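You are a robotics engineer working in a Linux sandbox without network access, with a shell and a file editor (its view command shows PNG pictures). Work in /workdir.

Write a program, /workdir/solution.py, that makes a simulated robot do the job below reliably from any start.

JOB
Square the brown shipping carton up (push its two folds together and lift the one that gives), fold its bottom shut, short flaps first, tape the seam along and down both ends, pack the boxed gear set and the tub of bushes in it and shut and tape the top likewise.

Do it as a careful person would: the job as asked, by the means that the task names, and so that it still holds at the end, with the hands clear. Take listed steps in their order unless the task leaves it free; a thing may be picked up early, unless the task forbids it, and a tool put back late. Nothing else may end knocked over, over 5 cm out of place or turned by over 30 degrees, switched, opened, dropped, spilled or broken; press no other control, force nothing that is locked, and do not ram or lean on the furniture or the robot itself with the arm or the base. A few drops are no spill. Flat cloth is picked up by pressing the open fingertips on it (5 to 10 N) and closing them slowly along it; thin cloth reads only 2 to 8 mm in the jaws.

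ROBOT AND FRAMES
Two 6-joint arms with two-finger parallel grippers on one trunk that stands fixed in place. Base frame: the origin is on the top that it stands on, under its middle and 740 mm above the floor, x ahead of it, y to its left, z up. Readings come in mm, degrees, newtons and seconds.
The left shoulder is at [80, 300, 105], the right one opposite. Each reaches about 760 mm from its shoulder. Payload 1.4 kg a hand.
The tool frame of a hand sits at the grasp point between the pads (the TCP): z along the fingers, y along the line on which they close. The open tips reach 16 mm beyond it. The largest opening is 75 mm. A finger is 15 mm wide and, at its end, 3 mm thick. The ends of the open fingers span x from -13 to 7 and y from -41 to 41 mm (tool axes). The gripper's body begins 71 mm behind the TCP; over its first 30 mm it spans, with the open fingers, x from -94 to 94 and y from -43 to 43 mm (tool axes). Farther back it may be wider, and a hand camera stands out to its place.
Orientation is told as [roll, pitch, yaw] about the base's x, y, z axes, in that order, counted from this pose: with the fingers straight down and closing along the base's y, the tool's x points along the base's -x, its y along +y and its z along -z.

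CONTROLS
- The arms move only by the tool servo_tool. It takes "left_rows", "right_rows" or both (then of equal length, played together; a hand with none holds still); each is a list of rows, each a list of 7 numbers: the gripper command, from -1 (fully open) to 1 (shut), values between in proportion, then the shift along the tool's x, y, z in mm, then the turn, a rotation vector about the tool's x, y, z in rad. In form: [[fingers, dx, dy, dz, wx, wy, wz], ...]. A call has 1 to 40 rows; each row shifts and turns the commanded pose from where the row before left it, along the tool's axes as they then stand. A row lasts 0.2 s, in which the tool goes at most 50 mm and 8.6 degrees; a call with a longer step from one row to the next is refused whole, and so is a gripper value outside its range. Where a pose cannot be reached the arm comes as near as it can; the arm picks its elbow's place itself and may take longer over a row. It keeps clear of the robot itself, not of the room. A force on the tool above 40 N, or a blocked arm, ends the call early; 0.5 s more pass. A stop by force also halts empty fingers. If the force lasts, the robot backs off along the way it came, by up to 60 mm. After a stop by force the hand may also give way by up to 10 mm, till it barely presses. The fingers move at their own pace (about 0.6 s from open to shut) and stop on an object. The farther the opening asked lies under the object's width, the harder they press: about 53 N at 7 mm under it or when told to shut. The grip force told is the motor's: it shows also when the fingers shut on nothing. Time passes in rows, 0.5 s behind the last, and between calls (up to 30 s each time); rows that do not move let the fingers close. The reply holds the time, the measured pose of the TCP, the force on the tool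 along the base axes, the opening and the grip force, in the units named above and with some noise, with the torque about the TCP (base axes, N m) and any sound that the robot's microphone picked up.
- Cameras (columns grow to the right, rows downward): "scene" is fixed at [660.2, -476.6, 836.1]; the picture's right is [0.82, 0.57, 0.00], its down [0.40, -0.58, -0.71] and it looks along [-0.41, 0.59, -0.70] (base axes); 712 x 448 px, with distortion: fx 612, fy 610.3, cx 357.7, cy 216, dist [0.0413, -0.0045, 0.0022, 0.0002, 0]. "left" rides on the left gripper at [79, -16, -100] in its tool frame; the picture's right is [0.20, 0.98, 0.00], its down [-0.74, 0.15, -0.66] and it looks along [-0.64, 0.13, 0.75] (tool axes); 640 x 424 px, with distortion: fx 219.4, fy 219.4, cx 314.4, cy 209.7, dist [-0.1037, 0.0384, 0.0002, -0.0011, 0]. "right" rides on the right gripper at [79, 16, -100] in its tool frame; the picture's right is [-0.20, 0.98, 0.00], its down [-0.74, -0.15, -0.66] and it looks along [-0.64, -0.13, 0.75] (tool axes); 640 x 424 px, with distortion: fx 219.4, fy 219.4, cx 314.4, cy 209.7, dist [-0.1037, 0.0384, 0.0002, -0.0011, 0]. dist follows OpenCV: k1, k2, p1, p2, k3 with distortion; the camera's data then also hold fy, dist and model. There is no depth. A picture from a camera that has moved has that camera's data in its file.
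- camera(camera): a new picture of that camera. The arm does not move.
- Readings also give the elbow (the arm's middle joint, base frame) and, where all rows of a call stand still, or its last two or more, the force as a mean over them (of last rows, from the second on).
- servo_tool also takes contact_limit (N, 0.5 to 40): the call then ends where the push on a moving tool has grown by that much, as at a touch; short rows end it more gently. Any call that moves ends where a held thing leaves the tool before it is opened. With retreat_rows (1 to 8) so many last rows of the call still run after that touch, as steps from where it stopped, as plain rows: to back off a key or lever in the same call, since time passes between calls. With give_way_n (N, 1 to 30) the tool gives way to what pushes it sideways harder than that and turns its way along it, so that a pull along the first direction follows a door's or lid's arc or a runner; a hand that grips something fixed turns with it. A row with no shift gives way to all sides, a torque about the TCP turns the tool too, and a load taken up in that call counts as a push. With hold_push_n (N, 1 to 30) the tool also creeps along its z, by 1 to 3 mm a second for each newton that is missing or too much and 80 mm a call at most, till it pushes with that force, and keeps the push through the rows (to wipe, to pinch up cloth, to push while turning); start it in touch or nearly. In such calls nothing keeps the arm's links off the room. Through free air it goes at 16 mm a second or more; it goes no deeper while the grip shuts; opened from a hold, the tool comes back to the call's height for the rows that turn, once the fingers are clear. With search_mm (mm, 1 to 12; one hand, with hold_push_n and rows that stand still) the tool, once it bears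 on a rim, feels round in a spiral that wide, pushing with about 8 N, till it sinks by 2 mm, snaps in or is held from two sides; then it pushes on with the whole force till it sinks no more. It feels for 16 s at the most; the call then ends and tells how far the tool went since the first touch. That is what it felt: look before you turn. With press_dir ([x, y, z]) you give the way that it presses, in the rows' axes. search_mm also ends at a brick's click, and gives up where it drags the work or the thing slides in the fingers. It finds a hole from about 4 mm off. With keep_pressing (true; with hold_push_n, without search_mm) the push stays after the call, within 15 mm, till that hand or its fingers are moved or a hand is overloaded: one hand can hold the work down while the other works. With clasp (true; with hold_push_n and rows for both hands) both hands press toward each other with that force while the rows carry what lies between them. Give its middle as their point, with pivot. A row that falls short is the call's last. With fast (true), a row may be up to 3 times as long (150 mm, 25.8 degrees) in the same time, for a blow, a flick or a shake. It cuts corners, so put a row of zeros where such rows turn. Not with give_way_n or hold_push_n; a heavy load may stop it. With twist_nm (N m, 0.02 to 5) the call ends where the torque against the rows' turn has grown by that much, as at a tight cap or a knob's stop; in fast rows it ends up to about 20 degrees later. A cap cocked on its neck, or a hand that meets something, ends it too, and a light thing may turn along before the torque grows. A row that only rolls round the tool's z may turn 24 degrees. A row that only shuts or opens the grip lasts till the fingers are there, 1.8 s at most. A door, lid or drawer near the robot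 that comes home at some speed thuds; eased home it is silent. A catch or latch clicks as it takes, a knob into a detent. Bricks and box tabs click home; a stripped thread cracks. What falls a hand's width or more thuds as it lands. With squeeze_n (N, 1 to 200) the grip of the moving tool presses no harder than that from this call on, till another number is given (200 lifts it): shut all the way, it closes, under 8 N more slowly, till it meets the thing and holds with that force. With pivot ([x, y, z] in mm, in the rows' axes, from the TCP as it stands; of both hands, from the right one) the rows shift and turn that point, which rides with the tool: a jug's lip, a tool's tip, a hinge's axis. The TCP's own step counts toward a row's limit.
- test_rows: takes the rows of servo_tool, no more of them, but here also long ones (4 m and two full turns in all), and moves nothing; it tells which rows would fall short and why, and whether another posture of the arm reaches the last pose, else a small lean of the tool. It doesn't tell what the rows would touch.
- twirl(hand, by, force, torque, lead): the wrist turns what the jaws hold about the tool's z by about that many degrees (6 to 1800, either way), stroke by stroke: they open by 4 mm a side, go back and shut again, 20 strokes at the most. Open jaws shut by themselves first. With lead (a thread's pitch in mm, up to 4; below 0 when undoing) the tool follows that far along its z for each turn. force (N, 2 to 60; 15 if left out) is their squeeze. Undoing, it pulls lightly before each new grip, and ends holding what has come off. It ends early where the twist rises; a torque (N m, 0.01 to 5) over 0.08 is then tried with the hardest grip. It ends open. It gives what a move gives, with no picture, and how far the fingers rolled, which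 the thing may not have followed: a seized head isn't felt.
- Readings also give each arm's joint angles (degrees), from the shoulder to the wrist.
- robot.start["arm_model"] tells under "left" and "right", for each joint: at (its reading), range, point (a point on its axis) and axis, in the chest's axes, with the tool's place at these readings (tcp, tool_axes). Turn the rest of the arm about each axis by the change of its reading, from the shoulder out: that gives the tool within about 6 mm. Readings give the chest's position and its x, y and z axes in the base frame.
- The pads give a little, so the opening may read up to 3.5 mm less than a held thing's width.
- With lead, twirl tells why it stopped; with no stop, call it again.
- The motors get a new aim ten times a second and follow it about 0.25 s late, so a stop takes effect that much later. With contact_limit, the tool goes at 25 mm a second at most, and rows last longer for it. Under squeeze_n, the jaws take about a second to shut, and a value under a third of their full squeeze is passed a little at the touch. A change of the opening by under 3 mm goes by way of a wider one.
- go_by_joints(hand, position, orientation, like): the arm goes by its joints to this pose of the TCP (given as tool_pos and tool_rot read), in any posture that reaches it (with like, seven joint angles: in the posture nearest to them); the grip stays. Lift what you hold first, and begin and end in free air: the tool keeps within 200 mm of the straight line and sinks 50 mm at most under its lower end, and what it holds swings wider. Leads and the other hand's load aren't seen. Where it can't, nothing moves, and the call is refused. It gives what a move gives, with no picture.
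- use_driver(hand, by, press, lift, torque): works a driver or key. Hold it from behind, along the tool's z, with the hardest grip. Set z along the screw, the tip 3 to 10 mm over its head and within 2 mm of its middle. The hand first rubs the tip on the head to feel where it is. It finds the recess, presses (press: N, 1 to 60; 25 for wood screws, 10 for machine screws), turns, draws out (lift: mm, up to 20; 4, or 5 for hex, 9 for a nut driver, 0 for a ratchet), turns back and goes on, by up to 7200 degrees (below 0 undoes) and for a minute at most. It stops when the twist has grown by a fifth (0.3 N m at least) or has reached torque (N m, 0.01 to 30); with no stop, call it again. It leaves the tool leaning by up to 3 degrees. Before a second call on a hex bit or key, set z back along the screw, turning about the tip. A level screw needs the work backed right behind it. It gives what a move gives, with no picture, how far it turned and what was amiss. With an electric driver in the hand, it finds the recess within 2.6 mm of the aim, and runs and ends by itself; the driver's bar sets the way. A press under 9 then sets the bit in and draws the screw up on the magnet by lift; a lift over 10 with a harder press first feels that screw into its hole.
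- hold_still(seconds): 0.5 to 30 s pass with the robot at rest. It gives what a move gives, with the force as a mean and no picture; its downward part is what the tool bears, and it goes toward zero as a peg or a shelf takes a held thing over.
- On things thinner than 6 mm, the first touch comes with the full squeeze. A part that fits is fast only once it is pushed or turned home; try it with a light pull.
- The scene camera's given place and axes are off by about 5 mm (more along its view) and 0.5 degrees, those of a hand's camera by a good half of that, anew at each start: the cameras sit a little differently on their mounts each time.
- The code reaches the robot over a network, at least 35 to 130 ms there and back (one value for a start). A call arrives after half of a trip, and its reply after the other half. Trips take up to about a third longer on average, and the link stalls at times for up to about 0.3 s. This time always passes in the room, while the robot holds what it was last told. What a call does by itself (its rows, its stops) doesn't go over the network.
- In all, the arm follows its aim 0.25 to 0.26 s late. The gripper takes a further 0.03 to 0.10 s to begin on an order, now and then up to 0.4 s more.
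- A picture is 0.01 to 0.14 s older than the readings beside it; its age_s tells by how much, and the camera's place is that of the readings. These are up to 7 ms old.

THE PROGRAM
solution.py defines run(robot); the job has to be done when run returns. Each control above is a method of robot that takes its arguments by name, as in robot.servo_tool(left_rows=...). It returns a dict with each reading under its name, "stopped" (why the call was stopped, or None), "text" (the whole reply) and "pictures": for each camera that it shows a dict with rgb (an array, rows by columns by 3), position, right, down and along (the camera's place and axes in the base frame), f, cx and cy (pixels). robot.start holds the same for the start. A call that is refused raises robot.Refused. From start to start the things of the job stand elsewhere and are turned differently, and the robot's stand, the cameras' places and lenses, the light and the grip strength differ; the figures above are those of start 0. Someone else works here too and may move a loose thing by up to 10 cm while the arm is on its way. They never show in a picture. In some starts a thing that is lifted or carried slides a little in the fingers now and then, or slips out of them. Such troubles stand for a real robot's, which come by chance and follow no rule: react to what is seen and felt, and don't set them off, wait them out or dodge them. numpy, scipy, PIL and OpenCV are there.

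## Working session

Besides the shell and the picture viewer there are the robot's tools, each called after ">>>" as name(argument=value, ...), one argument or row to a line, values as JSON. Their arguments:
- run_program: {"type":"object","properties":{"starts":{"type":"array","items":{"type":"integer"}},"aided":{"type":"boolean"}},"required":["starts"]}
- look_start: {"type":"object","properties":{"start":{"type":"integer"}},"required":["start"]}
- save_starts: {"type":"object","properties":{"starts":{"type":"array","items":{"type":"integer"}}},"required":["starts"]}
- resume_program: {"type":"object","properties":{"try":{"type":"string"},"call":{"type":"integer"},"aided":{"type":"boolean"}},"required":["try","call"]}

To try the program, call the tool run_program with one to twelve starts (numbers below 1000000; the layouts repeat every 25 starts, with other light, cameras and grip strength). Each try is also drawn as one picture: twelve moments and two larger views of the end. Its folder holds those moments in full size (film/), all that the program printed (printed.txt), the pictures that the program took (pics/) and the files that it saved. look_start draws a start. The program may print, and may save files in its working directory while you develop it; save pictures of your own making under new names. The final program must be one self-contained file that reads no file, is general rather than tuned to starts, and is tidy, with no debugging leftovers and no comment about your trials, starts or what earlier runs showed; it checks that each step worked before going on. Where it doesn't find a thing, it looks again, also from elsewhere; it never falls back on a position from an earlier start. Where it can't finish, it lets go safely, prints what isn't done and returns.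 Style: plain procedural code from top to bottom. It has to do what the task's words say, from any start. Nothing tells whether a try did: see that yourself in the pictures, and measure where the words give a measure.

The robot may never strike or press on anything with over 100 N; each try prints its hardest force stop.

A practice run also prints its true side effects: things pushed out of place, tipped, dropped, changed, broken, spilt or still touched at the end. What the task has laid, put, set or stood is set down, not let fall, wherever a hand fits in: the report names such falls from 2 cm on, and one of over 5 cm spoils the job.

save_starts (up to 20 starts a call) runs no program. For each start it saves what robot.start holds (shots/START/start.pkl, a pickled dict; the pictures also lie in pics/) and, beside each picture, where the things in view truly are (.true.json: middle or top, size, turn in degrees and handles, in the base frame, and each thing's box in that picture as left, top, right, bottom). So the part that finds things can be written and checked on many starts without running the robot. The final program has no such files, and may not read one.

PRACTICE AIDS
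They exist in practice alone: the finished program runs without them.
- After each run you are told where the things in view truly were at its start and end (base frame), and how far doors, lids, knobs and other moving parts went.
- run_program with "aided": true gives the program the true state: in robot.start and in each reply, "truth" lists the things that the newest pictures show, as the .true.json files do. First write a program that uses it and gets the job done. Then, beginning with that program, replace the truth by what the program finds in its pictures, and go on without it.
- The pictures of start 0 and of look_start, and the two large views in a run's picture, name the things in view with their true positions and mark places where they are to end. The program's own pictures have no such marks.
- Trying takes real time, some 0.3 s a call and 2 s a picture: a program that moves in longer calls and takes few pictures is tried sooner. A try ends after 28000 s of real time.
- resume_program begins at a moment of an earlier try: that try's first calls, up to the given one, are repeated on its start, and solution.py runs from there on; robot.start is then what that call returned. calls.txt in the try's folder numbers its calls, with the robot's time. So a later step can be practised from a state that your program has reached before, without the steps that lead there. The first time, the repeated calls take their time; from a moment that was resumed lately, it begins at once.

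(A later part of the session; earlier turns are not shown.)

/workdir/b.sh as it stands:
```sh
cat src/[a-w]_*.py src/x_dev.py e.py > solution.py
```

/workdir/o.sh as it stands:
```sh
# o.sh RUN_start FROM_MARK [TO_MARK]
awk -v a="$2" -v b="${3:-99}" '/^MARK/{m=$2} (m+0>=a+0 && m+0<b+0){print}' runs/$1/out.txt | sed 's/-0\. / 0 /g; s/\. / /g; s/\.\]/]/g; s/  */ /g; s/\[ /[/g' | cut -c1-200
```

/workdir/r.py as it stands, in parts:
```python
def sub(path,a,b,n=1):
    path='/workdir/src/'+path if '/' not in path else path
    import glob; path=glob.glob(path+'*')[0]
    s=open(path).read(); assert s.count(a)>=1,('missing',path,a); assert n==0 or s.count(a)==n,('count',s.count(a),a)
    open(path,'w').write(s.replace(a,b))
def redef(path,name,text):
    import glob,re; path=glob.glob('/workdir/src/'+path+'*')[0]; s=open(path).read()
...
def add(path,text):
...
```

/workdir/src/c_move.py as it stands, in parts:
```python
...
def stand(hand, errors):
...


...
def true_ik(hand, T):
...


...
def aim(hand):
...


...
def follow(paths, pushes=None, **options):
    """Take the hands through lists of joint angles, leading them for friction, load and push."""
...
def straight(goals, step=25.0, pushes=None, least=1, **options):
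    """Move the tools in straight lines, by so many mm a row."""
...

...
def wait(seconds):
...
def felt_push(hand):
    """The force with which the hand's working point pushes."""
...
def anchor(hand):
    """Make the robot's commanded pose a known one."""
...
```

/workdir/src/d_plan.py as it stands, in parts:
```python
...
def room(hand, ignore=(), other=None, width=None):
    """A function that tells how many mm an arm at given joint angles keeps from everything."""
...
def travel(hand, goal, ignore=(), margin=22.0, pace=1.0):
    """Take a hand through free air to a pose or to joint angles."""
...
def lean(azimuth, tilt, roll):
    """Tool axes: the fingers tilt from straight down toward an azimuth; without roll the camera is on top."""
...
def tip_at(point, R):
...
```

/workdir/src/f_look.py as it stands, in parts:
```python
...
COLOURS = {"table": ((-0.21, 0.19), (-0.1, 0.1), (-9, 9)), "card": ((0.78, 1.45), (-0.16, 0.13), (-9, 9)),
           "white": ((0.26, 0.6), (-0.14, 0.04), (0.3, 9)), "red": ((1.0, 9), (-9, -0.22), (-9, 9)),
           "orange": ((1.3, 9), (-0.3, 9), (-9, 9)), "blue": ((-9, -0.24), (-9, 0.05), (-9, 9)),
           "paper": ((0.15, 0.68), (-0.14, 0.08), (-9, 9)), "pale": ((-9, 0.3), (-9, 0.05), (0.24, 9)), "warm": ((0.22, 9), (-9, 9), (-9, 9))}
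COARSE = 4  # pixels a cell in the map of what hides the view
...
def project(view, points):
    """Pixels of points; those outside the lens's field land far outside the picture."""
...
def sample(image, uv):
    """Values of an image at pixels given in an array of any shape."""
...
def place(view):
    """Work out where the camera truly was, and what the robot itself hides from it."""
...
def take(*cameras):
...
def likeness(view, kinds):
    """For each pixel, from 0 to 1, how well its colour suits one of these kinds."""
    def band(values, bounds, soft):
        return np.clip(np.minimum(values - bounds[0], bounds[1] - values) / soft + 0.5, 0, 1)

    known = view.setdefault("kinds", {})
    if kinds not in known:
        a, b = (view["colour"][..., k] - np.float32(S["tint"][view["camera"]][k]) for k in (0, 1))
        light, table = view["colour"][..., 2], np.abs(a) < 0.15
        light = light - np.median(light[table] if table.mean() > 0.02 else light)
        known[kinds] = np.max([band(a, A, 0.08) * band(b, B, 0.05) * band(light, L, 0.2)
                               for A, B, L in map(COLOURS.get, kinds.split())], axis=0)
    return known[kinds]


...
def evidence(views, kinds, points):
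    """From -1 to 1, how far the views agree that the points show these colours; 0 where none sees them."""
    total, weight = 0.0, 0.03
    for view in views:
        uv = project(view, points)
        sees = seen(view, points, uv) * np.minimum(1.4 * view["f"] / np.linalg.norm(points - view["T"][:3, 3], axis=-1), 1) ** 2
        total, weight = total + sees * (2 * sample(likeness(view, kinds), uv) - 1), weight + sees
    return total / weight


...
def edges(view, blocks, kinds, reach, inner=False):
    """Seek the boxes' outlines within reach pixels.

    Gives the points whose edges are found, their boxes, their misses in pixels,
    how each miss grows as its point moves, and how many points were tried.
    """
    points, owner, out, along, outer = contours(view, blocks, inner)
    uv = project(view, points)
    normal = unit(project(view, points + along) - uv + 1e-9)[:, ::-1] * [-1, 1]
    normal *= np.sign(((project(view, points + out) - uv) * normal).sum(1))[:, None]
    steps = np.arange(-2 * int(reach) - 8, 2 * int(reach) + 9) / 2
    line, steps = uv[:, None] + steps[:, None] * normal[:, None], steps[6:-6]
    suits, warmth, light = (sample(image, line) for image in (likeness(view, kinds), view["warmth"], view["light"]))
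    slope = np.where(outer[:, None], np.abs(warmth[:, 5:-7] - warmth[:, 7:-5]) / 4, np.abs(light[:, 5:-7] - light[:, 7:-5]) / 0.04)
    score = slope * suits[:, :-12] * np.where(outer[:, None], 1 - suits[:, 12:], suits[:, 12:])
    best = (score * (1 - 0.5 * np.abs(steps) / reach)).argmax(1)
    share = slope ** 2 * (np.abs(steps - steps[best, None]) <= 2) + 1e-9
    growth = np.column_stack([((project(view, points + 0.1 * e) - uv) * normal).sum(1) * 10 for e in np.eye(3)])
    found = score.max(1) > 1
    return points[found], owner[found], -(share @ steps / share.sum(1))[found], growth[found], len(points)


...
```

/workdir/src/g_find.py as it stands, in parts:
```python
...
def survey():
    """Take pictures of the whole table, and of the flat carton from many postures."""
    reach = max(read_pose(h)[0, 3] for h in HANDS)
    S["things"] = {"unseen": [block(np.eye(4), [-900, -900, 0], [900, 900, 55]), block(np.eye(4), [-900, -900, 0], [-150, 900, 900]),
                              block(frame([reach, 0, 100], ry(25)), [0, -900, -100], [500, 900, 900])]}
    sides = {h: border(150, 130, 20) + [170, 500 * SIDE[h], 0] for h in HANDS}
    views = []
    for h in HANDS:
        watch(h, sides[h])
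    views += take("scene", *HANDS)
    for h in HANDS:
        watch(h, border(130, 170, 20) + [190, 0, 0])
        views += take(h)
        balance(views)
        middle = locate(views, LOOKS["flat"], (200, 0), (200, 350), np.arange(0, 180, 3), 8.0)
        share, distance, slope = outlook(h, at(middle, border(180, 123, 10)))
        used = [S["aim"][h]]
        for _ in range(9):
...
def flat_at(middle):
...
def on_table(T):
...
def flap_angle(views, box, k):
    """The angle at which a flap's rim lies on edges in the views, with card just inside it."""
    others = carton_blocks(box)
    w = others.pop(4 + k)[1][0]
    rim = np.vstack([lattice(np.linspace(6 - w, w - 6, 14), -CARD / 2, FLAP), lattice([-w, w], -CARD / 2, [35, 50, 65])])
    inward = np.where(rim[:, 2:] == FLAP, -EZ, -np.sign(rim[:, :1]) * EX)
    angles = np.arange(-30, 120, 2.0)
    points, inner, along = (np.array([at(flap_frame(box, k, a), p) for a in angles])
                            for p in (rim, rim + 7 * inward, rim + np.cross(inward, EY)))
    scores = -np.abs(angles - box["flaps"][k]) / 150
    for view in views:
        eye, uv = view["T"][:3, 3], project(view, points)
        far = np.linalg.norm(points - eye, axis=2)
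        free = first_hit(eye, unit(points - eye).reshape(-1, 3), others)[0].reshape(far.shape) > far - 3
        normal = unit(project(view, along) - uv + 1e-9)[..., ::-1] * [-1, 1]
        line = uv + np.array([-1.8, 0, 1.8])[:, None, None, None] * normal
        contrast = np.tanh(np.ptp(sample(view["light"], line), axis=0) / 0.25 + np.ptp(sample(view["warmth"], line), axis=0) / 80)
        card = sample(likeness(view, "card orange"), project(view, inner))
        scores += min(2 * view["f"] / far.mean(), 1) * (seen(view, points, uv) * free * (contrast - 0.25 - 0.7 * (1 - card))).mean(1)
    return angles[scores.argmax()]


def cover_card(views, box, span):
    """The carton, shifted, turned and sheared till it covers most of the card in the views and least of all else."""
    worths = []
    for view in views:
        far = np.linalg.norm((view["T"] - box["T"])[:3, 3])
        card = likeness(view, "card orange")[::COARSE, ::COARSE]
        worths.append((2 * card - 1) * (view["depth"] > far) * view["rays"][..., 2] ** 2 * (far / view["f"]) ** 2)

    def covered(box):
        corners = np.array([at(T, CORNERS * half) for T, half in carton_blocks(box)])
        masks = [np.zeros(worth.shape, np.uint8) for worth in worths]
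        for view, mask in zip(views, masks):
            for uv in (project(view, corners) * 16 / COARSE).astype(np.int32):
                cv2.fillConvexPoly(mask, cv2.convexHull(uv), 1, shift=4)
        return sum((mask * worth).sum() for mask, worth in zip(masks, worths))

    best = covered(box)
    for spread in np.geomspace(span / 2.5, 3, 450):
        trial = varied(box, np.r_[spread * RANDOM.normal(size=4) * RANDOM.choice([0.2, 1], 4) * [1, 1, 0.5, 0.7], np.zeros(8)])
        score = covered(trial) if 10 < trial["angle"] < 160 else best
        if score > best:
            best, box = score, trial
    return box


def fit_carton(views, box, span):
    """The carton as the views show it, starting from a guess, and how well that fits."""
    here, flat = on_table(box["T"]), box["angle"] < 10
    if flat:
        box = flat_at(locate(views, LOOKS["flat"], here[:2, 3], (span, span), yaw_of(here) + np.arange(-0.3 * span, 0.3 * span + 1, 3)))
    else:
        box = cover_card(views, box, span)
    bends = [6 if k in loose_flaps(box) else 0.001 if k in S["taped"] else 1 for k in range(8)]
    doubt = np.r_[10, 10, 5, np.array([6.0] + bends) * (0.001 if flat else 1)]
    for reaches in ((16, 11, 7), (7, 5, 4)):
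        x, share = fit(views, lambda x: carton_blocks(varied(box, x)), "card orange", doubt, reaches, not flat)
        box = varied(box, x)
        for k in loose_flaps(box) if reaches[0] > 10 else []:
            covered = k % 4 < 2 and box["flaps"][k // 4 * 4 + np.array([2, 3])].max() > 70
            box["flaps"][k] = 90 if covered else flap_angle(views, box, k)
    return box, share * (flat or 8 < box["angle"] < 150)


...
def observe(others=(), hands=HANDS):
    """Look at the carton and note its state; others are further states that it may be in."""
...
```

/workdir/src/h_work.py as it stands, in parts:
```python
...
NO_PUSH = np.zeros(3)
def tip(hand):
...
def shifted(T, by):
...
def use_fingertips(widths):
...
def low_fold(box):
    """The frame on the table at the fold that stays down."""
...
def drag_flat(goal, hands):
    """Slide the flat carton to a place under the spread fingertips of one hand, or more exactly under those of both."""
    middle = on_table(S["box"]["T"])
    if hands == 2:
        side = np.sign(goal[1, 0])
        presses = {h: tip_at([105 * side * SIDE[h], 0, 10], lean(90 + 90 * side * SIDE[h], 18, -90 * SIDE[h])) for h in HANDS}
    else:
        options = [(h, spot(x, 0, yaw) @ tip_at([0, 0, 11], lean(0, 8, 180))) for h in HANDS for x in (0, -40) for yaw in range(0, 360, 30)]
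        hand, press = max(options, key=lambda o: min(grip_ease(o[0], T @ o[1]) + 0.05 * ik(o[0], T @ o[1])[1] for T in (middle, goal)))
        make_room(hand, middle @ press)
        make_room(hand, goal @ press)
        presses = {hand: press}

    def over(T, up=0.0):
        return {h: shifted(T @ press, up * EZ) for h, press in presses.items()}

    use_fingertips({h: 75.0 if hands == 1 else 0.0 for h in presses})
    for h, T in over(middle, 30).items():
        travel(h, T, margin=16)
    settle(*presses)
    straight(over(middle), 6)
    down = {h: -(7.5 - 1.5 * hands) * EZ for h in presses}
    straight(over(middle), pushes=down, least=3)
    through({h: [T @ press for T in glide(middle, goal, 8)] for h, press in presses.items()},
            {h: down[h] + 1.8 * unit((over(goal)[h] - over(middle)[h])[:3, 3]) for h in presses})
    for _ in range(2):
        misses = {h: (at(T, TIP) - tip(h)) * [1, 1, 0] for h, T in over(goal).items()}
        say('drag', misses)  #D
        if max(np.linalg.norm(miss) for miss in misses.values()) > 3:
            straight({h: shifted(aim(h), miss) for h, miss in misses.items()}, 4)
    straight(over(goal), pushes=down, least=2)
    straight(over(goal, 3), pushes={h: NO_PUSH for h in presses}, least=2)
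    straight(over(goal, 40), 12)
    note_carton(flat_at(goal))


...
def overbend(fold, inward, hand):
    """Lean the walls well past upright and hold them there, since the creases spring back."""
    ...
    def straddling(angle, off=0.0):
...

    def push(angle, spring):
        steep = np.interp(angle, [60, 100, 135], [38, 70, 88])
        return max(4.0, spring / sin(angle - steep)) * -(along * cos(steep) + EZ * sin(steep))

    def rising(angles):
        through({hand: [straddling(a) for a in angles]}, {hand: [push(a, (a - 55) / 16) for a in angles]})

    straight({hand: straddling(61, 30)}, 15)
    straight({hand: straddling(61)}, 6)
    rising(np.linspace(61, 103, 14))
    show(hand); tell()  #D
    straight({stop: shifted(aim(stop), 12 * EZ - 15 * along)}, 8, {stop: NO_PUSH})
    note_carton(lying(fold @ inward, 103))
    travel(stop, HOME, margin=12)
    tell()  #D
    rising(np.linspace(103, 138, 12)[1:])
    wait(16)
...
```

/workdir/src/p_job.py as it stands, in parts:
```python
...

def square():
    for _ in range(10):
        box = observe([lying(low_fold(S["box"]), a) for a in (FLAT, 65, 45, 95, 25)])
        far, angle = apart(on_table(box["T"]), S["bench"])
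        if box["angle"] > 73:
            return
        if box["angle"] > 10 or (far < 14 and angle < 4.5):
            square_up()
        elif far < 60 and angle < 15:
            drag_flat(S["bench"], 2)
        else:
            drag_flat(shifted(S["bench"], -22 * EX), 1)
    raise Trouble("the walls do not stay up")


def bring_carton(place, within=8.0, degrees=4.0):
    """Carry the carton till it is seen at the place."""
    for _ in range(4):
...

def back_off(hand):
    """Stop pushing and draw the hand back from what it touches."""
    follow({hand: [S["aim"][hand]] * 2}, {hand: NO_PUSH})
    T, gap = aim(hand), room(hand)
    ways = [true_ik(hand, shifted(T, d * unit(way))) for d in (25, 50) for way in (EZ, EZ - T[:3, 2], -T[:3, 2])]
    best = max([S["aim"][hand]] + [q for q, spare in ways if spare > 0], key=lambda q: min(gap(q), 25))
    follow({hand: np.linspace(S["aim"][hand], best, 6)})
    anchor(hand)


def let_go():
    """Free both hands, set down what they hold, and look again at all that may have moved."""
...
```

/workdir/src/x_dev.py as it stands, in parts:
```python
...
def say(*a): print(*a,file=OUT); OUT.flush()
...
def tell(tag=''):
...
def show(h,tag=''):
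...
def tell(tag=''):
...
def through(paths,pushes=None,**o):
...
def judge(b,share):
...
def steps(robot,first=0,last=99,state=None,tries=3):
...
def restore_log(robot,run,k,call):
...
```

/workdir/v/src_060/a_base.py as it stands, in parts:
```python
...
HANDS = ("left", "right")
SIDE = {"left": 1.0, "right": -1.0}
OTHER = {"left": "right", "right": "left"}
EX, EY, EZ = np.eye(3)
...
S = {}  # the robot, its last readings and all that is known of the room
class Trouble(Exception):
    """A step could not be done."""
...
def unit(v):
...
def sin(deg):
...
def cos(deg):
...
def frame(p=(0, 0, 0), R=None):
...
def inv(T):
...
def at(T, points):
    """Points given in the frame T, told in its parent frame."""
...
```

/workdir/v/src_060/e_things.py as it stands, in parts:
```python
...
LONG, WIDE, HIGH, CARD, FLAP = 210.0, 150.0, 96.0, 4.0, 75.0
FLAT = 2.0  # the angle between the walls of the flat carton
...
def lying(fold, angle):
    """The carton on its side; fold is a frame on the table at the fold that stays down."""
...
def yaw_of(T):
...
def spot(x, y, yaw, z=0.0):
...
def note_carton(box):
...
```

```bash
cd /workdir; cat > ed.py <<'EOF'
from r import *
sub('f_','''        known[kinds] = np.max([band(a, A, 0.08) * band(b, B, 0.05) * band(light, L, 0.2)
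                               for A, B, L in map(COLOURS.get, kinds.split())], axis=0)
    return known[kinds]
''','''        known[kinds] = np.max([255 * band(a, A, 0.08) * band(b, B, 0.05) * band(light, L, 0.2)
                               for A, B, L in map(COLOURS.get, kinds.split())], axis=0).astype(np.uint8)
    return known[kinds]


def suit(view, kinds, uv):
    return sample(likeness(view, kinds), uv) / np.float32(255)
''')
sub('f_','For each pixel, from 0 to 1,','For each pixel, from 0 to 255,')
sub('f_','sample(likeness(view, kinds), uv) - 1)','suit(view, kinds, uv) - 1)')
sub('f_','''suits, warmth, light = (sample(image, line) for image in (likeness(view, kinds), view["warmth"], view["light"]))''','''suits, warmth, light = suit(view, kinds, line), sample(view["warmth"], line), sample(view["light"], line)''')
sub('g_','sample(likeness(view, "card orange"), project(view, inner))','suit(view, "card orange", project(view, inner))')
sub('g_','likeness(view, "card orange")[::COARSE, ::COARSE]','likeness(view, "card orange")[::COARSE, ::COARSE] / 255')
sub('g_','share * (flat or 8 < box["angle"] < 150)','share * (-3 < box["angle"] < 150)')
sub('g_','''    views = []
    for steep, span in ((38, 110), (60, 250)):''','''    views = []
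    if abs(S["box"]["T"][2, 2]) < 0.5 and not S["taped"]:
        others = [*others, *(lying(low_fold(S["box"]), a) for a in (FLAT, 65, 45, 95, 25))]
    for steep, span in ((38, 110), (60, 250)):''')
redef('p_','square','''
def square():
    for _ in range(9):
        box = observe()
        off = inv(low_fold(flat_at(S["bench"]))) @ low_fold(box)
        far, angle = np.hypot(off[0, 3] - np.clip(off[0, 3], 0, 70 * (box["angle"] > 30)), off[1, 3]), abs(yaw_of(off))
        slack = 1 + (box["angle"] > 10)
        if box["angle"] > 73:
            return
        if far < 14 * slack and angle < 4.5 * slack:
            square_up()
        elif far < 60 and angle < 15:
            drag_flat(S["bench"], 2)
        else:
            drag_flat(shifted(S["bench"], -22 * EX), 1)
    raise Trouble("the walls do not stay up")
''')
sub('h_','''    """Slide the flat carton to a place under the spread fingertips of one hand, or more exactly under those of both."""
    middle = on_table(S["box"]["T"])
''','''    """Press the carton flat and slide it to a place under the spread fingertips of one hand, or more exactly under both."""
    middle, angle = low_fold(S["box"]) @ frame((LONG + WIDE) / 2 * EX), max(S["box"]["angle"], FLAT)
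''')
sub('h_','''    def over(T, up=0.0):
        return {h: shifted(T @ press, up * EZ) for h, press in presses.items()}
''','''    def over(T, up=0.0, a=FLAT):
        raised = WIDE * np.array([cos(a) - 1, 0, sin(a) - sin(FLAT)])
        return {h: T @ shifted(press, up * EZ + raised * (0.5 if press[0, 3] < -80 else 1)) for h, press in presses.items()}
''')
sub('h_','''over(middle, 30).items():''','''over(middle, 30, angle).items():''')
sub('h_','''    straight(over(goal, 40), 12)
    note_carton(flat_at(goal))''','''    straight(over(goal, 40, angle), 12)
    note_carton(lying(low_fold(flat_at(goal)), angle))''')
redef('h_','square_up','''
def lifting(fold, point, tilt, skew=0.0):
    """The pose of the hand at the fold that gives."""
    s = np.sign(fold[1, 0])
    return tip_at(point, lean(yaw_of(fold) + 180 - s * skew, tilt, -90 * s))


def stopping(fold, point, tilt):
    """The pose of the hand at the fold that stays down."""
    return tip_at(point, lean(yaw_of(fold), tilt, 90 * np.sign(fold[1, 0])))


def plant(stop, fold):
    """Press the fingertips on the table behind the low fold; gives their place."""
    straight({stop: stopping(fold, at(fold, [-9, 0, 3]), 30)}, 6)
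    straight({stop: stopping(fold, at(fold, [-7, 0, 0]), 30)}, 3, {stop: 2 * fold[:3, 0] - 6 * EZ}, least=3)
    return at(fold, [-7, 0, tip(stop)[2] + 1])


def part_walls(fold, rest, lifter):
    """Push the folds of the flat carton together and lift the one that gives; False if the walls stay together."""
    stop, along = OTHER[lifter], fold[:3, 0]
    travel(lifter, lifting(fold, at(fold, [382, 0, 35]), 15, -24))
    straight({lifter: lifting(fold, at(fold, [378, 0, 3]), 15, -24)}, 6)
    straight({lifter: lifting(fold, at(fold, [375, 0, 1]), 15, -24)}, 3, {lifter: -along - 2 * EZ}, least=2)
    straight({lifter: lifting(fold, at(fold, [349, 0, 1]), 15, -4)}, 4)
    straight({lifter: aim(lifter), stop: stopping(fold, rest, 30)}, 4, {lifter: -6 * along, stop: 6 * along - 7 * EZ}, least=3)
    corner = tip(stop) * [1, 1, 0] + 2 * EZ
    span = np.linalg.norm((tip(lifter) - corner)[:2])
    along = unit((tip(lifter) - corner) * [1, 1, 0])

    def squeeze(rise, force, bevel, tilt, step):
        slope = along * cos(rise) + EZ * sin(rise)
        straight({lifter: lifting(fold, corner + (span - 3) * slope, bevel - rise), stop: stopping(fold, rest, tilt)}, step,
                 {lifter: -force * slope, stop: max(6, 0.7 * force) * along - 7 * EZ}, least=3)
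        return span - np.linalg.norm(tip(lifter) - tip(stop))

    squeeze(8, 6, 15, 30, 10)
    squeeze(14, 7, 8, 34, 10)
    # The walls part when the fingertips bear right on the creases, so they are rolled over the folds.
    for force, bevel, tilt in ((12, 3, 42), (16, 3, 46), (19, 3, 48), (20, 3, 41), (21, 3, 32), (23, 3, 24), (24, 3, 48), (25, 3, 40),
                               (25, 9, 30), (27, 18, 46), (28, 12, 38), (28, 6, 24), (28, 0, 42), (29, 3, 50), (29, 3, 30)):
        closer = squeeze(14, force, bevel, tilt, 4)
        say('squeeze', force, bevel, tilt, round(closer, 1), *[(np.round(S["now"][h + "_ft_force"]), felt_push(h).round()) for h in (lifter, stop)])  #D
        if closer > 12:
            break
    slipped = closer > 2.6 * force
    squeeze(14, 9, bevel, tilt, 4)
    if closer > 12 and not slipped:
        return True
    if not slipped:
        squeeze(0, 6, 15, 30, 8)
    straight({lifter: shifted(aim(lifter), 30 * along + 5 * EZ), stop: shifted(aim(stop), 20 * EZ - 12 * along)},
             8, {h: NO_PUSH for h in HANDS})
    return False


def square_up():
    """Push the folds together and lift the one that gives, till the walls stand."""
    fold, start = low_fold(S["box"]), S["box"]["angle"]
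    along = fold[:3, 0]
    lifter = "left" if along[1] > 0 else "right"
    stop = OTHER[lifter]
    # The hands work a little beyond the walls' middle, where the lifting one is clear of its own shoulder.
    inward = frame(SIDE[lifter] * np.clip(215 - at(fold, [LONG + WIDE, 0, 0])[0], 0, 28) * EY)
    fold = fold @ inv(inward)

    def raising(angle, off=0.0):
        point = at(fold, [LONG + WIDE * cos(angle) + 9 + off, 0, CARD + WIDE * sin(angle) - 12])
        return max((lifting(fold, point, tilt) for tilt in range(-5, 10)), key=lambda T: min(true_ik(lifter, T)[1], 0))

    def push(angle):
        return -np.interp(angle, [10, 45], [12, 5]) * unit((LONG + WIDE * cos(angle)) * along + WIDE * sin(angle) * EZ)

    use_fingertips({lifter: 0, stop: 0})
    travel(stop, stopping(fold, at(fold, [-20, 0, 35]), 30), margin=16)
    rest = plant(stop, fold)
    if start > 10:
        travel(lifter, raising(start, 25), margin=16)
    elif part_walls(fold, rest, lifter):
        start = 40
    else:
        return
    fold = spot(*(tip(stop) + 4 * along)[:2], yaw_of(fold))
    note_carton(lying(fold @ inward, 61))
    angles = np.linspace(start, 106, int((106 - start) / 3) + 1)
    straight({lifter: raising(start), stop: stopping(fold, rest, 44)}, 5, {lifter: push(start), stop: 5 * along - 6 * EZ}, least=4)
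    through({lifter: [raising(a) for a in angles]}, {lifter: [push(a) for a in angles]})
    # Both hands slide the carton away from the shoulder that its walls will lean toward.
    slide = max(-SIDE[lifter] * fold[1, 3] - 95, 0) * along
    straight({stop: stopping(fold, rest + 9 * EZ - 3 * along, 50)}, 4, {stop: 4 * along}, least=3)
    fold = shifted(fold, slide)
    straight({lifter: raising(106), stop: shifted(aim(stop), slide)}, 6, {stop: 5 * along})
    show(stop); show(lifter); tell()  #D
    wait(8)
    through({lifter: [raising(a) for a in range(106, 48, -6)]}, {lifter: NO_PUSH})
    straight({lifter: shifted(aim(lifter), 30 * along + 15 * EZ), stop: shifted(aim(stop), -15 * along)}, 10, {stop: NO_PUSH})
    tell()  #D
    box, share = fit_carton(take("scene", *HANDS), lying(fold @ inward, 61), 60)
    judge(box, share)  #D
    if share > 0.5:
        fold = low_fold(box) @ inv(inward)
    note_carton(lying(fold @ inward, 61))
    overbend(fold, inward, lifter)
''')
sub('h_','''    through({lifter: [raising(a) for a in range(106, 48, -6)]}, {lifter: NO_PUSH})
    straight({lifter: shifted(aim(lifter), 30 * along + 15 * EZ), stop: shifted(aim(stop), -15 * along)}, 10, {stop: NO_PUSH})
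''','''    through({lifter: [raising(a) for a in range(106, 48, -6)], stop: [aim(stop)] * 7}, {h: NO_PUSH for h in HANDS})
    straight({lifter: shifted(aim(lifter), 30 * along + 15 * EZ), stop: shifted(aim(stop), -15 * along)}, 10)
''')
sub('h_','''    straight({hand: straddling(61, 30)}, 15)
''','''    straight({stop: stopping(fold, plant(stop, fold), 48)}, 8, {stop: 3 * along - 6 * EZ})
    straight({hand: straddling(61, 30)}, 15)
''')
redef('p_','back_off','''
def back_off(hand):
    """Stop pushing and draw the hand back from what it touches."""
    follow({hand: [S["aim"][hand]] * 2}, {hand: NO_PUSH})
    T, gap = aim(hand), room(hand)
    away = unit((T[:3, 3] - (S["box"]["T"][:3, 3] if "box" in S else 0)) * [1, 1, 0] + 20 * EZ)
    ways = [true_ik(hand, shifted(T, d * unit(way))) for d in (30, 60) for way in (away, away + EZ, EZ, EZ - T[:3, 2], -T[:3, 2])]
    best = max([S["aim"][hand]] + [q for q, spare in ways if spare > 0], key=lambda q: min(gap(q), 35))
    follow({hand: np.linspace(S["aim"][hand], best, 6)})
    anchor(hand)
''')
EOF
python3 ed.py
cat > e.py <<'EOF'
RUN,CALL='077_start6',124
def trial(robot):
    restore_log(robot,RUN,2,CALL)
    for h in HANDS: anchor(h)
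    steps(robot,2,3,True,1)
EOF
sh b.sh
```

```text
(no output)
```

>>> resume_program(
  try="077_start6",
  call=124,
  aided=true,
)

```text
start 6: the program ran to its end; ended at 320 s after 50 calls; force stops 0; side effects: none; picture: runs/078_start6/film.png
truly, at the start (base frame, mm): boxed gear set middle [175.0, 201.0, 18.0], turned -137.0 degrees; brown shipping carton inside top [95.0, -91.0, 79.0], turned -101.0 degrees; tub of bushes middle [144.0, 93.0, 19.0], turned 86.0 degrees; brown shipping carton back top flap middle [191.0, -264.0, 11.0], turned to 0.0 degrees (shut 90.0, open 0.0); red tape gun middle [224.0, -470.0, 29.0], turned 11.0 degrees; brown shipping carton front top flap middle [221.0, -117.0, 2.0], turned to 0.0 degrees (shut 90.0, open 0.0); brown shipping carton back wall middle [107.0, -247.0, 11.0], turned to 178.0 degrees (shut 90.0, open 0.0); carton leaflet middle [464.0, -108.0, 133.0], turned -100.0 degrees; brown shipping carton left top flap middle [223.0, -86.0, 8.0], turned to 0.0 degrees (shut 90.0, open 0.0); brown shipping carton left wall middle [142.0, -70.0, 8.0], turned to 2.0 degrees (shut 90.0, open 0.0); brown shipping carton right bottom flap middle [20.0, -260.0, 4.0], turned to -0.0 degrees (shut 90.0, open 0.0); brown shipping carton back bottom flap middle [22.0, -230.0, 11.0], turned to 0.0 degrees (shut 90.0, open 0.0); brown shipping carton front bottom flap middle [51.0, -83.0, 2.0], turned to 0.0 degrees (shut 90.0, open 0.0); blue motor lead middle [149.0, 520.0, 3.0]; brown shipping carton left bottom flap middle [61.0, -54.0, 8.0], turned to 0.0 degrees (shut 90.0, open 0.0); blue plug middle [25.0, 494.0, 7.0], turned 90.0 degrees
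truly, at the end (base frame, mm): brown shipping carton middle [220.0, -19.0, 2.0], turned -92.0 degrees; boxed gear set middle [376.0, 312.0, 18.0], turned 179.0 degrees; tub of bushes middle [419.0, 193.0, 19.0], turned 88.0 degrees; brown shipping carton left wall middle [224.0, 90.0, 79.0], turned to 91.6 degrees (shut 90.0, open 0.0); brown shipping carton back wall middle [220.0, -14.0, 155.0], turned to 88.4 degrees (shut 90.0, open 0.0); brown shipping carton back bottom flap middle [133.0, -11.0, 155.0], turned to 0.0 degrees (shut 90.0, open 0.0); brown shipping carton left bottom flap middle [142.0, 94.0, 79.0], turned to 0.0 degrees (shut 90.0, open 0.0); brown shipping carton left top flap middle [307.0, 86.0, 79.0], turned to 1.3 degrees (shut 90.0, open 0.0); brown shipping carton right wall middle [215.0, -123.0, 79.0], turned to 91.6 degrees (shut 90.0, open 0.0); brown shipping carton back top flap middle [306.0, -18.0, 155.0], turned to 0.0 degrees (shut 90.0, open 0.0); brown shipping carton right bottom flap middle [133.0, -120.0, 79.0], turned to 0.0 degrees (shut 90.0, open 0.0); brown shipping carton right top flap middle [297.0, -127.0, 79.0], turned to 0.0 degrees (shut 90.0, open 0.0); brown shipping carton front bottom flap middle [133.0, -15.0, 2.0], turned to 0.2 degrees (shut 90.0, open 0.0); carton leaflet middle [464.0, -108.0, 133.0], turned -100.0 degrees; red tape gun middle [224.0, -470.0, 29.0], turned 11.0 degrees; blue motor lead middle [149.0, 520.0, 3.0]
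truly, parts that move: brown shipping carton back top flap turns from 90 (shut) to 0 (open) degrees: 0 at the start, 0 to 0 on the way, 0 at the end; brown shipping carton front top flap turns from 90 (shut) to 0 (open) degrees: 0 at the start, 0 to 0.1 on the way, 0.1 at the end; brown shipping carton back wall turns from 90 (shut) to 0 (open) degrees: 178 at the start, 45 to 178 on the way, 88.4 at the end; brown shipping carton left top flap turns from 90 (shut) to 0 (open) degrees: 0 at the start, 0 to 1.8 on the way, 1.3 at the end; brown shipping carton left wall turns from 90 (shut) to 0 (open) degrees: 2 at the start, 2 to 135 on the way, 91.6 at the end; brown shipping carton right bottom flap turns from 90 (shut) to 0 (open) degrees: -0 at the start, -0 to -0 on the way, 0 at the end; brown shipping carton back bottom flap turns from 90 (shut) to 0 (open) degrees: 0 at the start, 0 to 0 on the way, 0 at the end; brown shipping carton front bottom flap turns from 90 (shut) to 0 (open) degrees: 0 at the start, 0 to 0.2 on the way, 0.2 at the end
```

```bash
cd /workdir; sh o.sh 078_start6 0 | cut -c1-130
```

```text
 V 0.97 [226 -28 7] yaw -91 a 2 [0 0 0 0 0 0 0 0] | err [11 5 0] 1.0 -0.0 [0 0 0 0 0 0 0 0]
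squeeze 12 3 42 1.2 (array([-3., -16., -1]), array([1., 12., -1])) (array([-1., 5., 9]), array([0., -8., -6]))
squeeze 16 3 46 1.9 (array([-3., -20., 2]), array([2., 15., -2])) (array([0., 10., 10]), array([0., -10., -6]))
squeeze 19 3 48 3.3 (array([-2., -19., 2]), array([1., 17., -3])) (array([-0., 14., 11]), array([-0., -14., -7]))
squeeze 20 3 41 20.9 (array([-3., -16., 5]), array([1., 15., -4])) (array([-0., 17., 5]), array([0., -13., -6]))
 150 260.9 l aim [229 99 10] d [2 -3.3 3 ] push [-0.2 -2.2 0.3] 0.0 
 150 260.9 r aim [226 -82 136] d [6.3 18.1 -1.4] push [0 0.9 -0.6] 0.0 
 T [221 16 83] rpy [89 3 -92] a 117.9 [0 0 0 0 1 0 0 0]
 T [219 -46 72] rpy [90 0 -92] a 65.6 [0 0 0 0 1 0 0 0]
 V 0.81 [230 -42 72] yaw -91 a 65 [0 0 0 -1 1 0 0 1] | err [10 4 -0] 0.9 -0.8 [0 0 0 -1 -1 0 0 1]
 163 287.4 r aim [229 -74 145] d [0.8 3.2 -2.7] push [0.2 -0.1 -3.8] 36.1 
 T [222 10 78] rpy [90 1 -92] a 103.3 [0 0 0 0 1 0 0 0]
 T [222 11 77] rpy [90 0 -92] a 102.9 [0 0 0 0 1 0 0 0]
 167 310.8 r aim [230 -11 99] d [1.6 -3.4 1.3] push [-0.4 1.8 -7.9] 36.1 
 T [223 39 56] rpy [90 0 -93] a 135.0 [0 0 0 0 1 0 0 0]
 168 314.2 r aim [228 -123 147] d [0.3 4.4 0.8] push [0.5 -2.4 -0.4] 35.6 
 T [220 -14 78] rpy [90 0 -93] a 93.2 [0 0 0 0 1 0 0 0]
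 V 0.85 [230 -12 79] yaw -92 a 91 [0 0 0 0 1 1 0 0] | err [10 5 0] 0.7 -0.4 [0 0 0 0 0 1 0 0]
MARK 3 call 174 t 320.0
real 126
```

```bash
cd /workdir && ls && wc -l src/* && cat e.py && cat b.sh s.sh tp.sh o.sh
```

```text
b.sh
e.py
ed.py
li.py
lib.py
o.sh
out.txt
p.py
pics
q.py
r.py
runs
s.sh
shots
solution.py
sq.sh
src
start0
t1.py
t10.py
t11.py
t12.py
t13.py
t14.py
t15.py
t15b.py
t16.py
t17.py
t2.py
t20.py
t21.py
t22.py
t23.py
t24.py
t3.py
t4.py
t5.py
t6.py
t7.py
t8.py
t9.py
tools.py
tp.sh
v
   166 src/a_base.py
    78 src/b_see.py
   207 src/c_move.py
   172 src/d_plan.py
    74 src/e_things.py
   287 src/f_look.py
   311 src/g_find.py
   206 src/h_work.py
    85 src/i_turn.py
   139 src/j_fold.py
   227 src/k_tape.py
   280 src/m_pack.py
   202 src/p_job.py
   141 src/x_dev.py
    54 src/z_early.txt
  2629 total
RUN,CALL='077_start6',124
def trial(robot):
    restore_log(robot,RUN,2,CALL)
    for h in HANDS: anchor(h)
    steps(robot,2,3,True,1)
cat src/[a-w]_*.py src/x_dev.py e.py > solution.py
# s.sh RUN : summary of all starts of a run
for d in $(ls -d runs/$1_start* | sort -t t -k3 -n); do echo "== $d $(grep MARK $d/out.txt | awk '{printf "%s:%s ",$2,$4}') $(grep real $d/out.txt)"
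awk '/^MARK/{m=$2} /^EXC|^  !|^  F|ANCHOR|WATCHDOG|came down/{print "  [" m+0 "]" $0}' $d/out.txt | sed 's/attempt:[0-9]* > //; s/:[0-9]* >/ >/g; s/  */ /g' | cut -c1-${2:-170} | head -${3:-9}; done
sh o.sh $1 $2 $3 | grep '^roll\|^EXC' | sed 's/heard: //; s/rip, /r/g; s/rip/r/; s/^roll //' | python3 -c "
import sys,re
o=''
for l in sys.stdin:
    if l.startswith('EXC'): print(o,'\n  ',l[:70].strip()); o=''; continue
    m=re.match(r'(\S+) (\S+) (\S+) \[(.*?)\] \[(.*?)\] ?(.*)',l); f=[float(x) for x in m[5].split()]
    n=sum(x*x for x in f)**.5
    if n>3.2 or m[6].strip(): o+='%s/%d(%s)%.0fN%s '%(m[1],float(m[2]),','.join(m[4].split()),n,m[6].strip())
print(o)"
# o.sh RUN_start FROM_MARK [TO_MARK]
awk -v a="$2" -v b="${3:-99}" '/^MARK/{m=$2} (m+0>=a+0 && m+0<b+0){print}' runs/$1/out.txt | sed 's/-0\. / 0 /g; s/\. / /g; s/\.\]/]/g; s/  */ /g; s/\[ /[/g' | cut -c1-200
```

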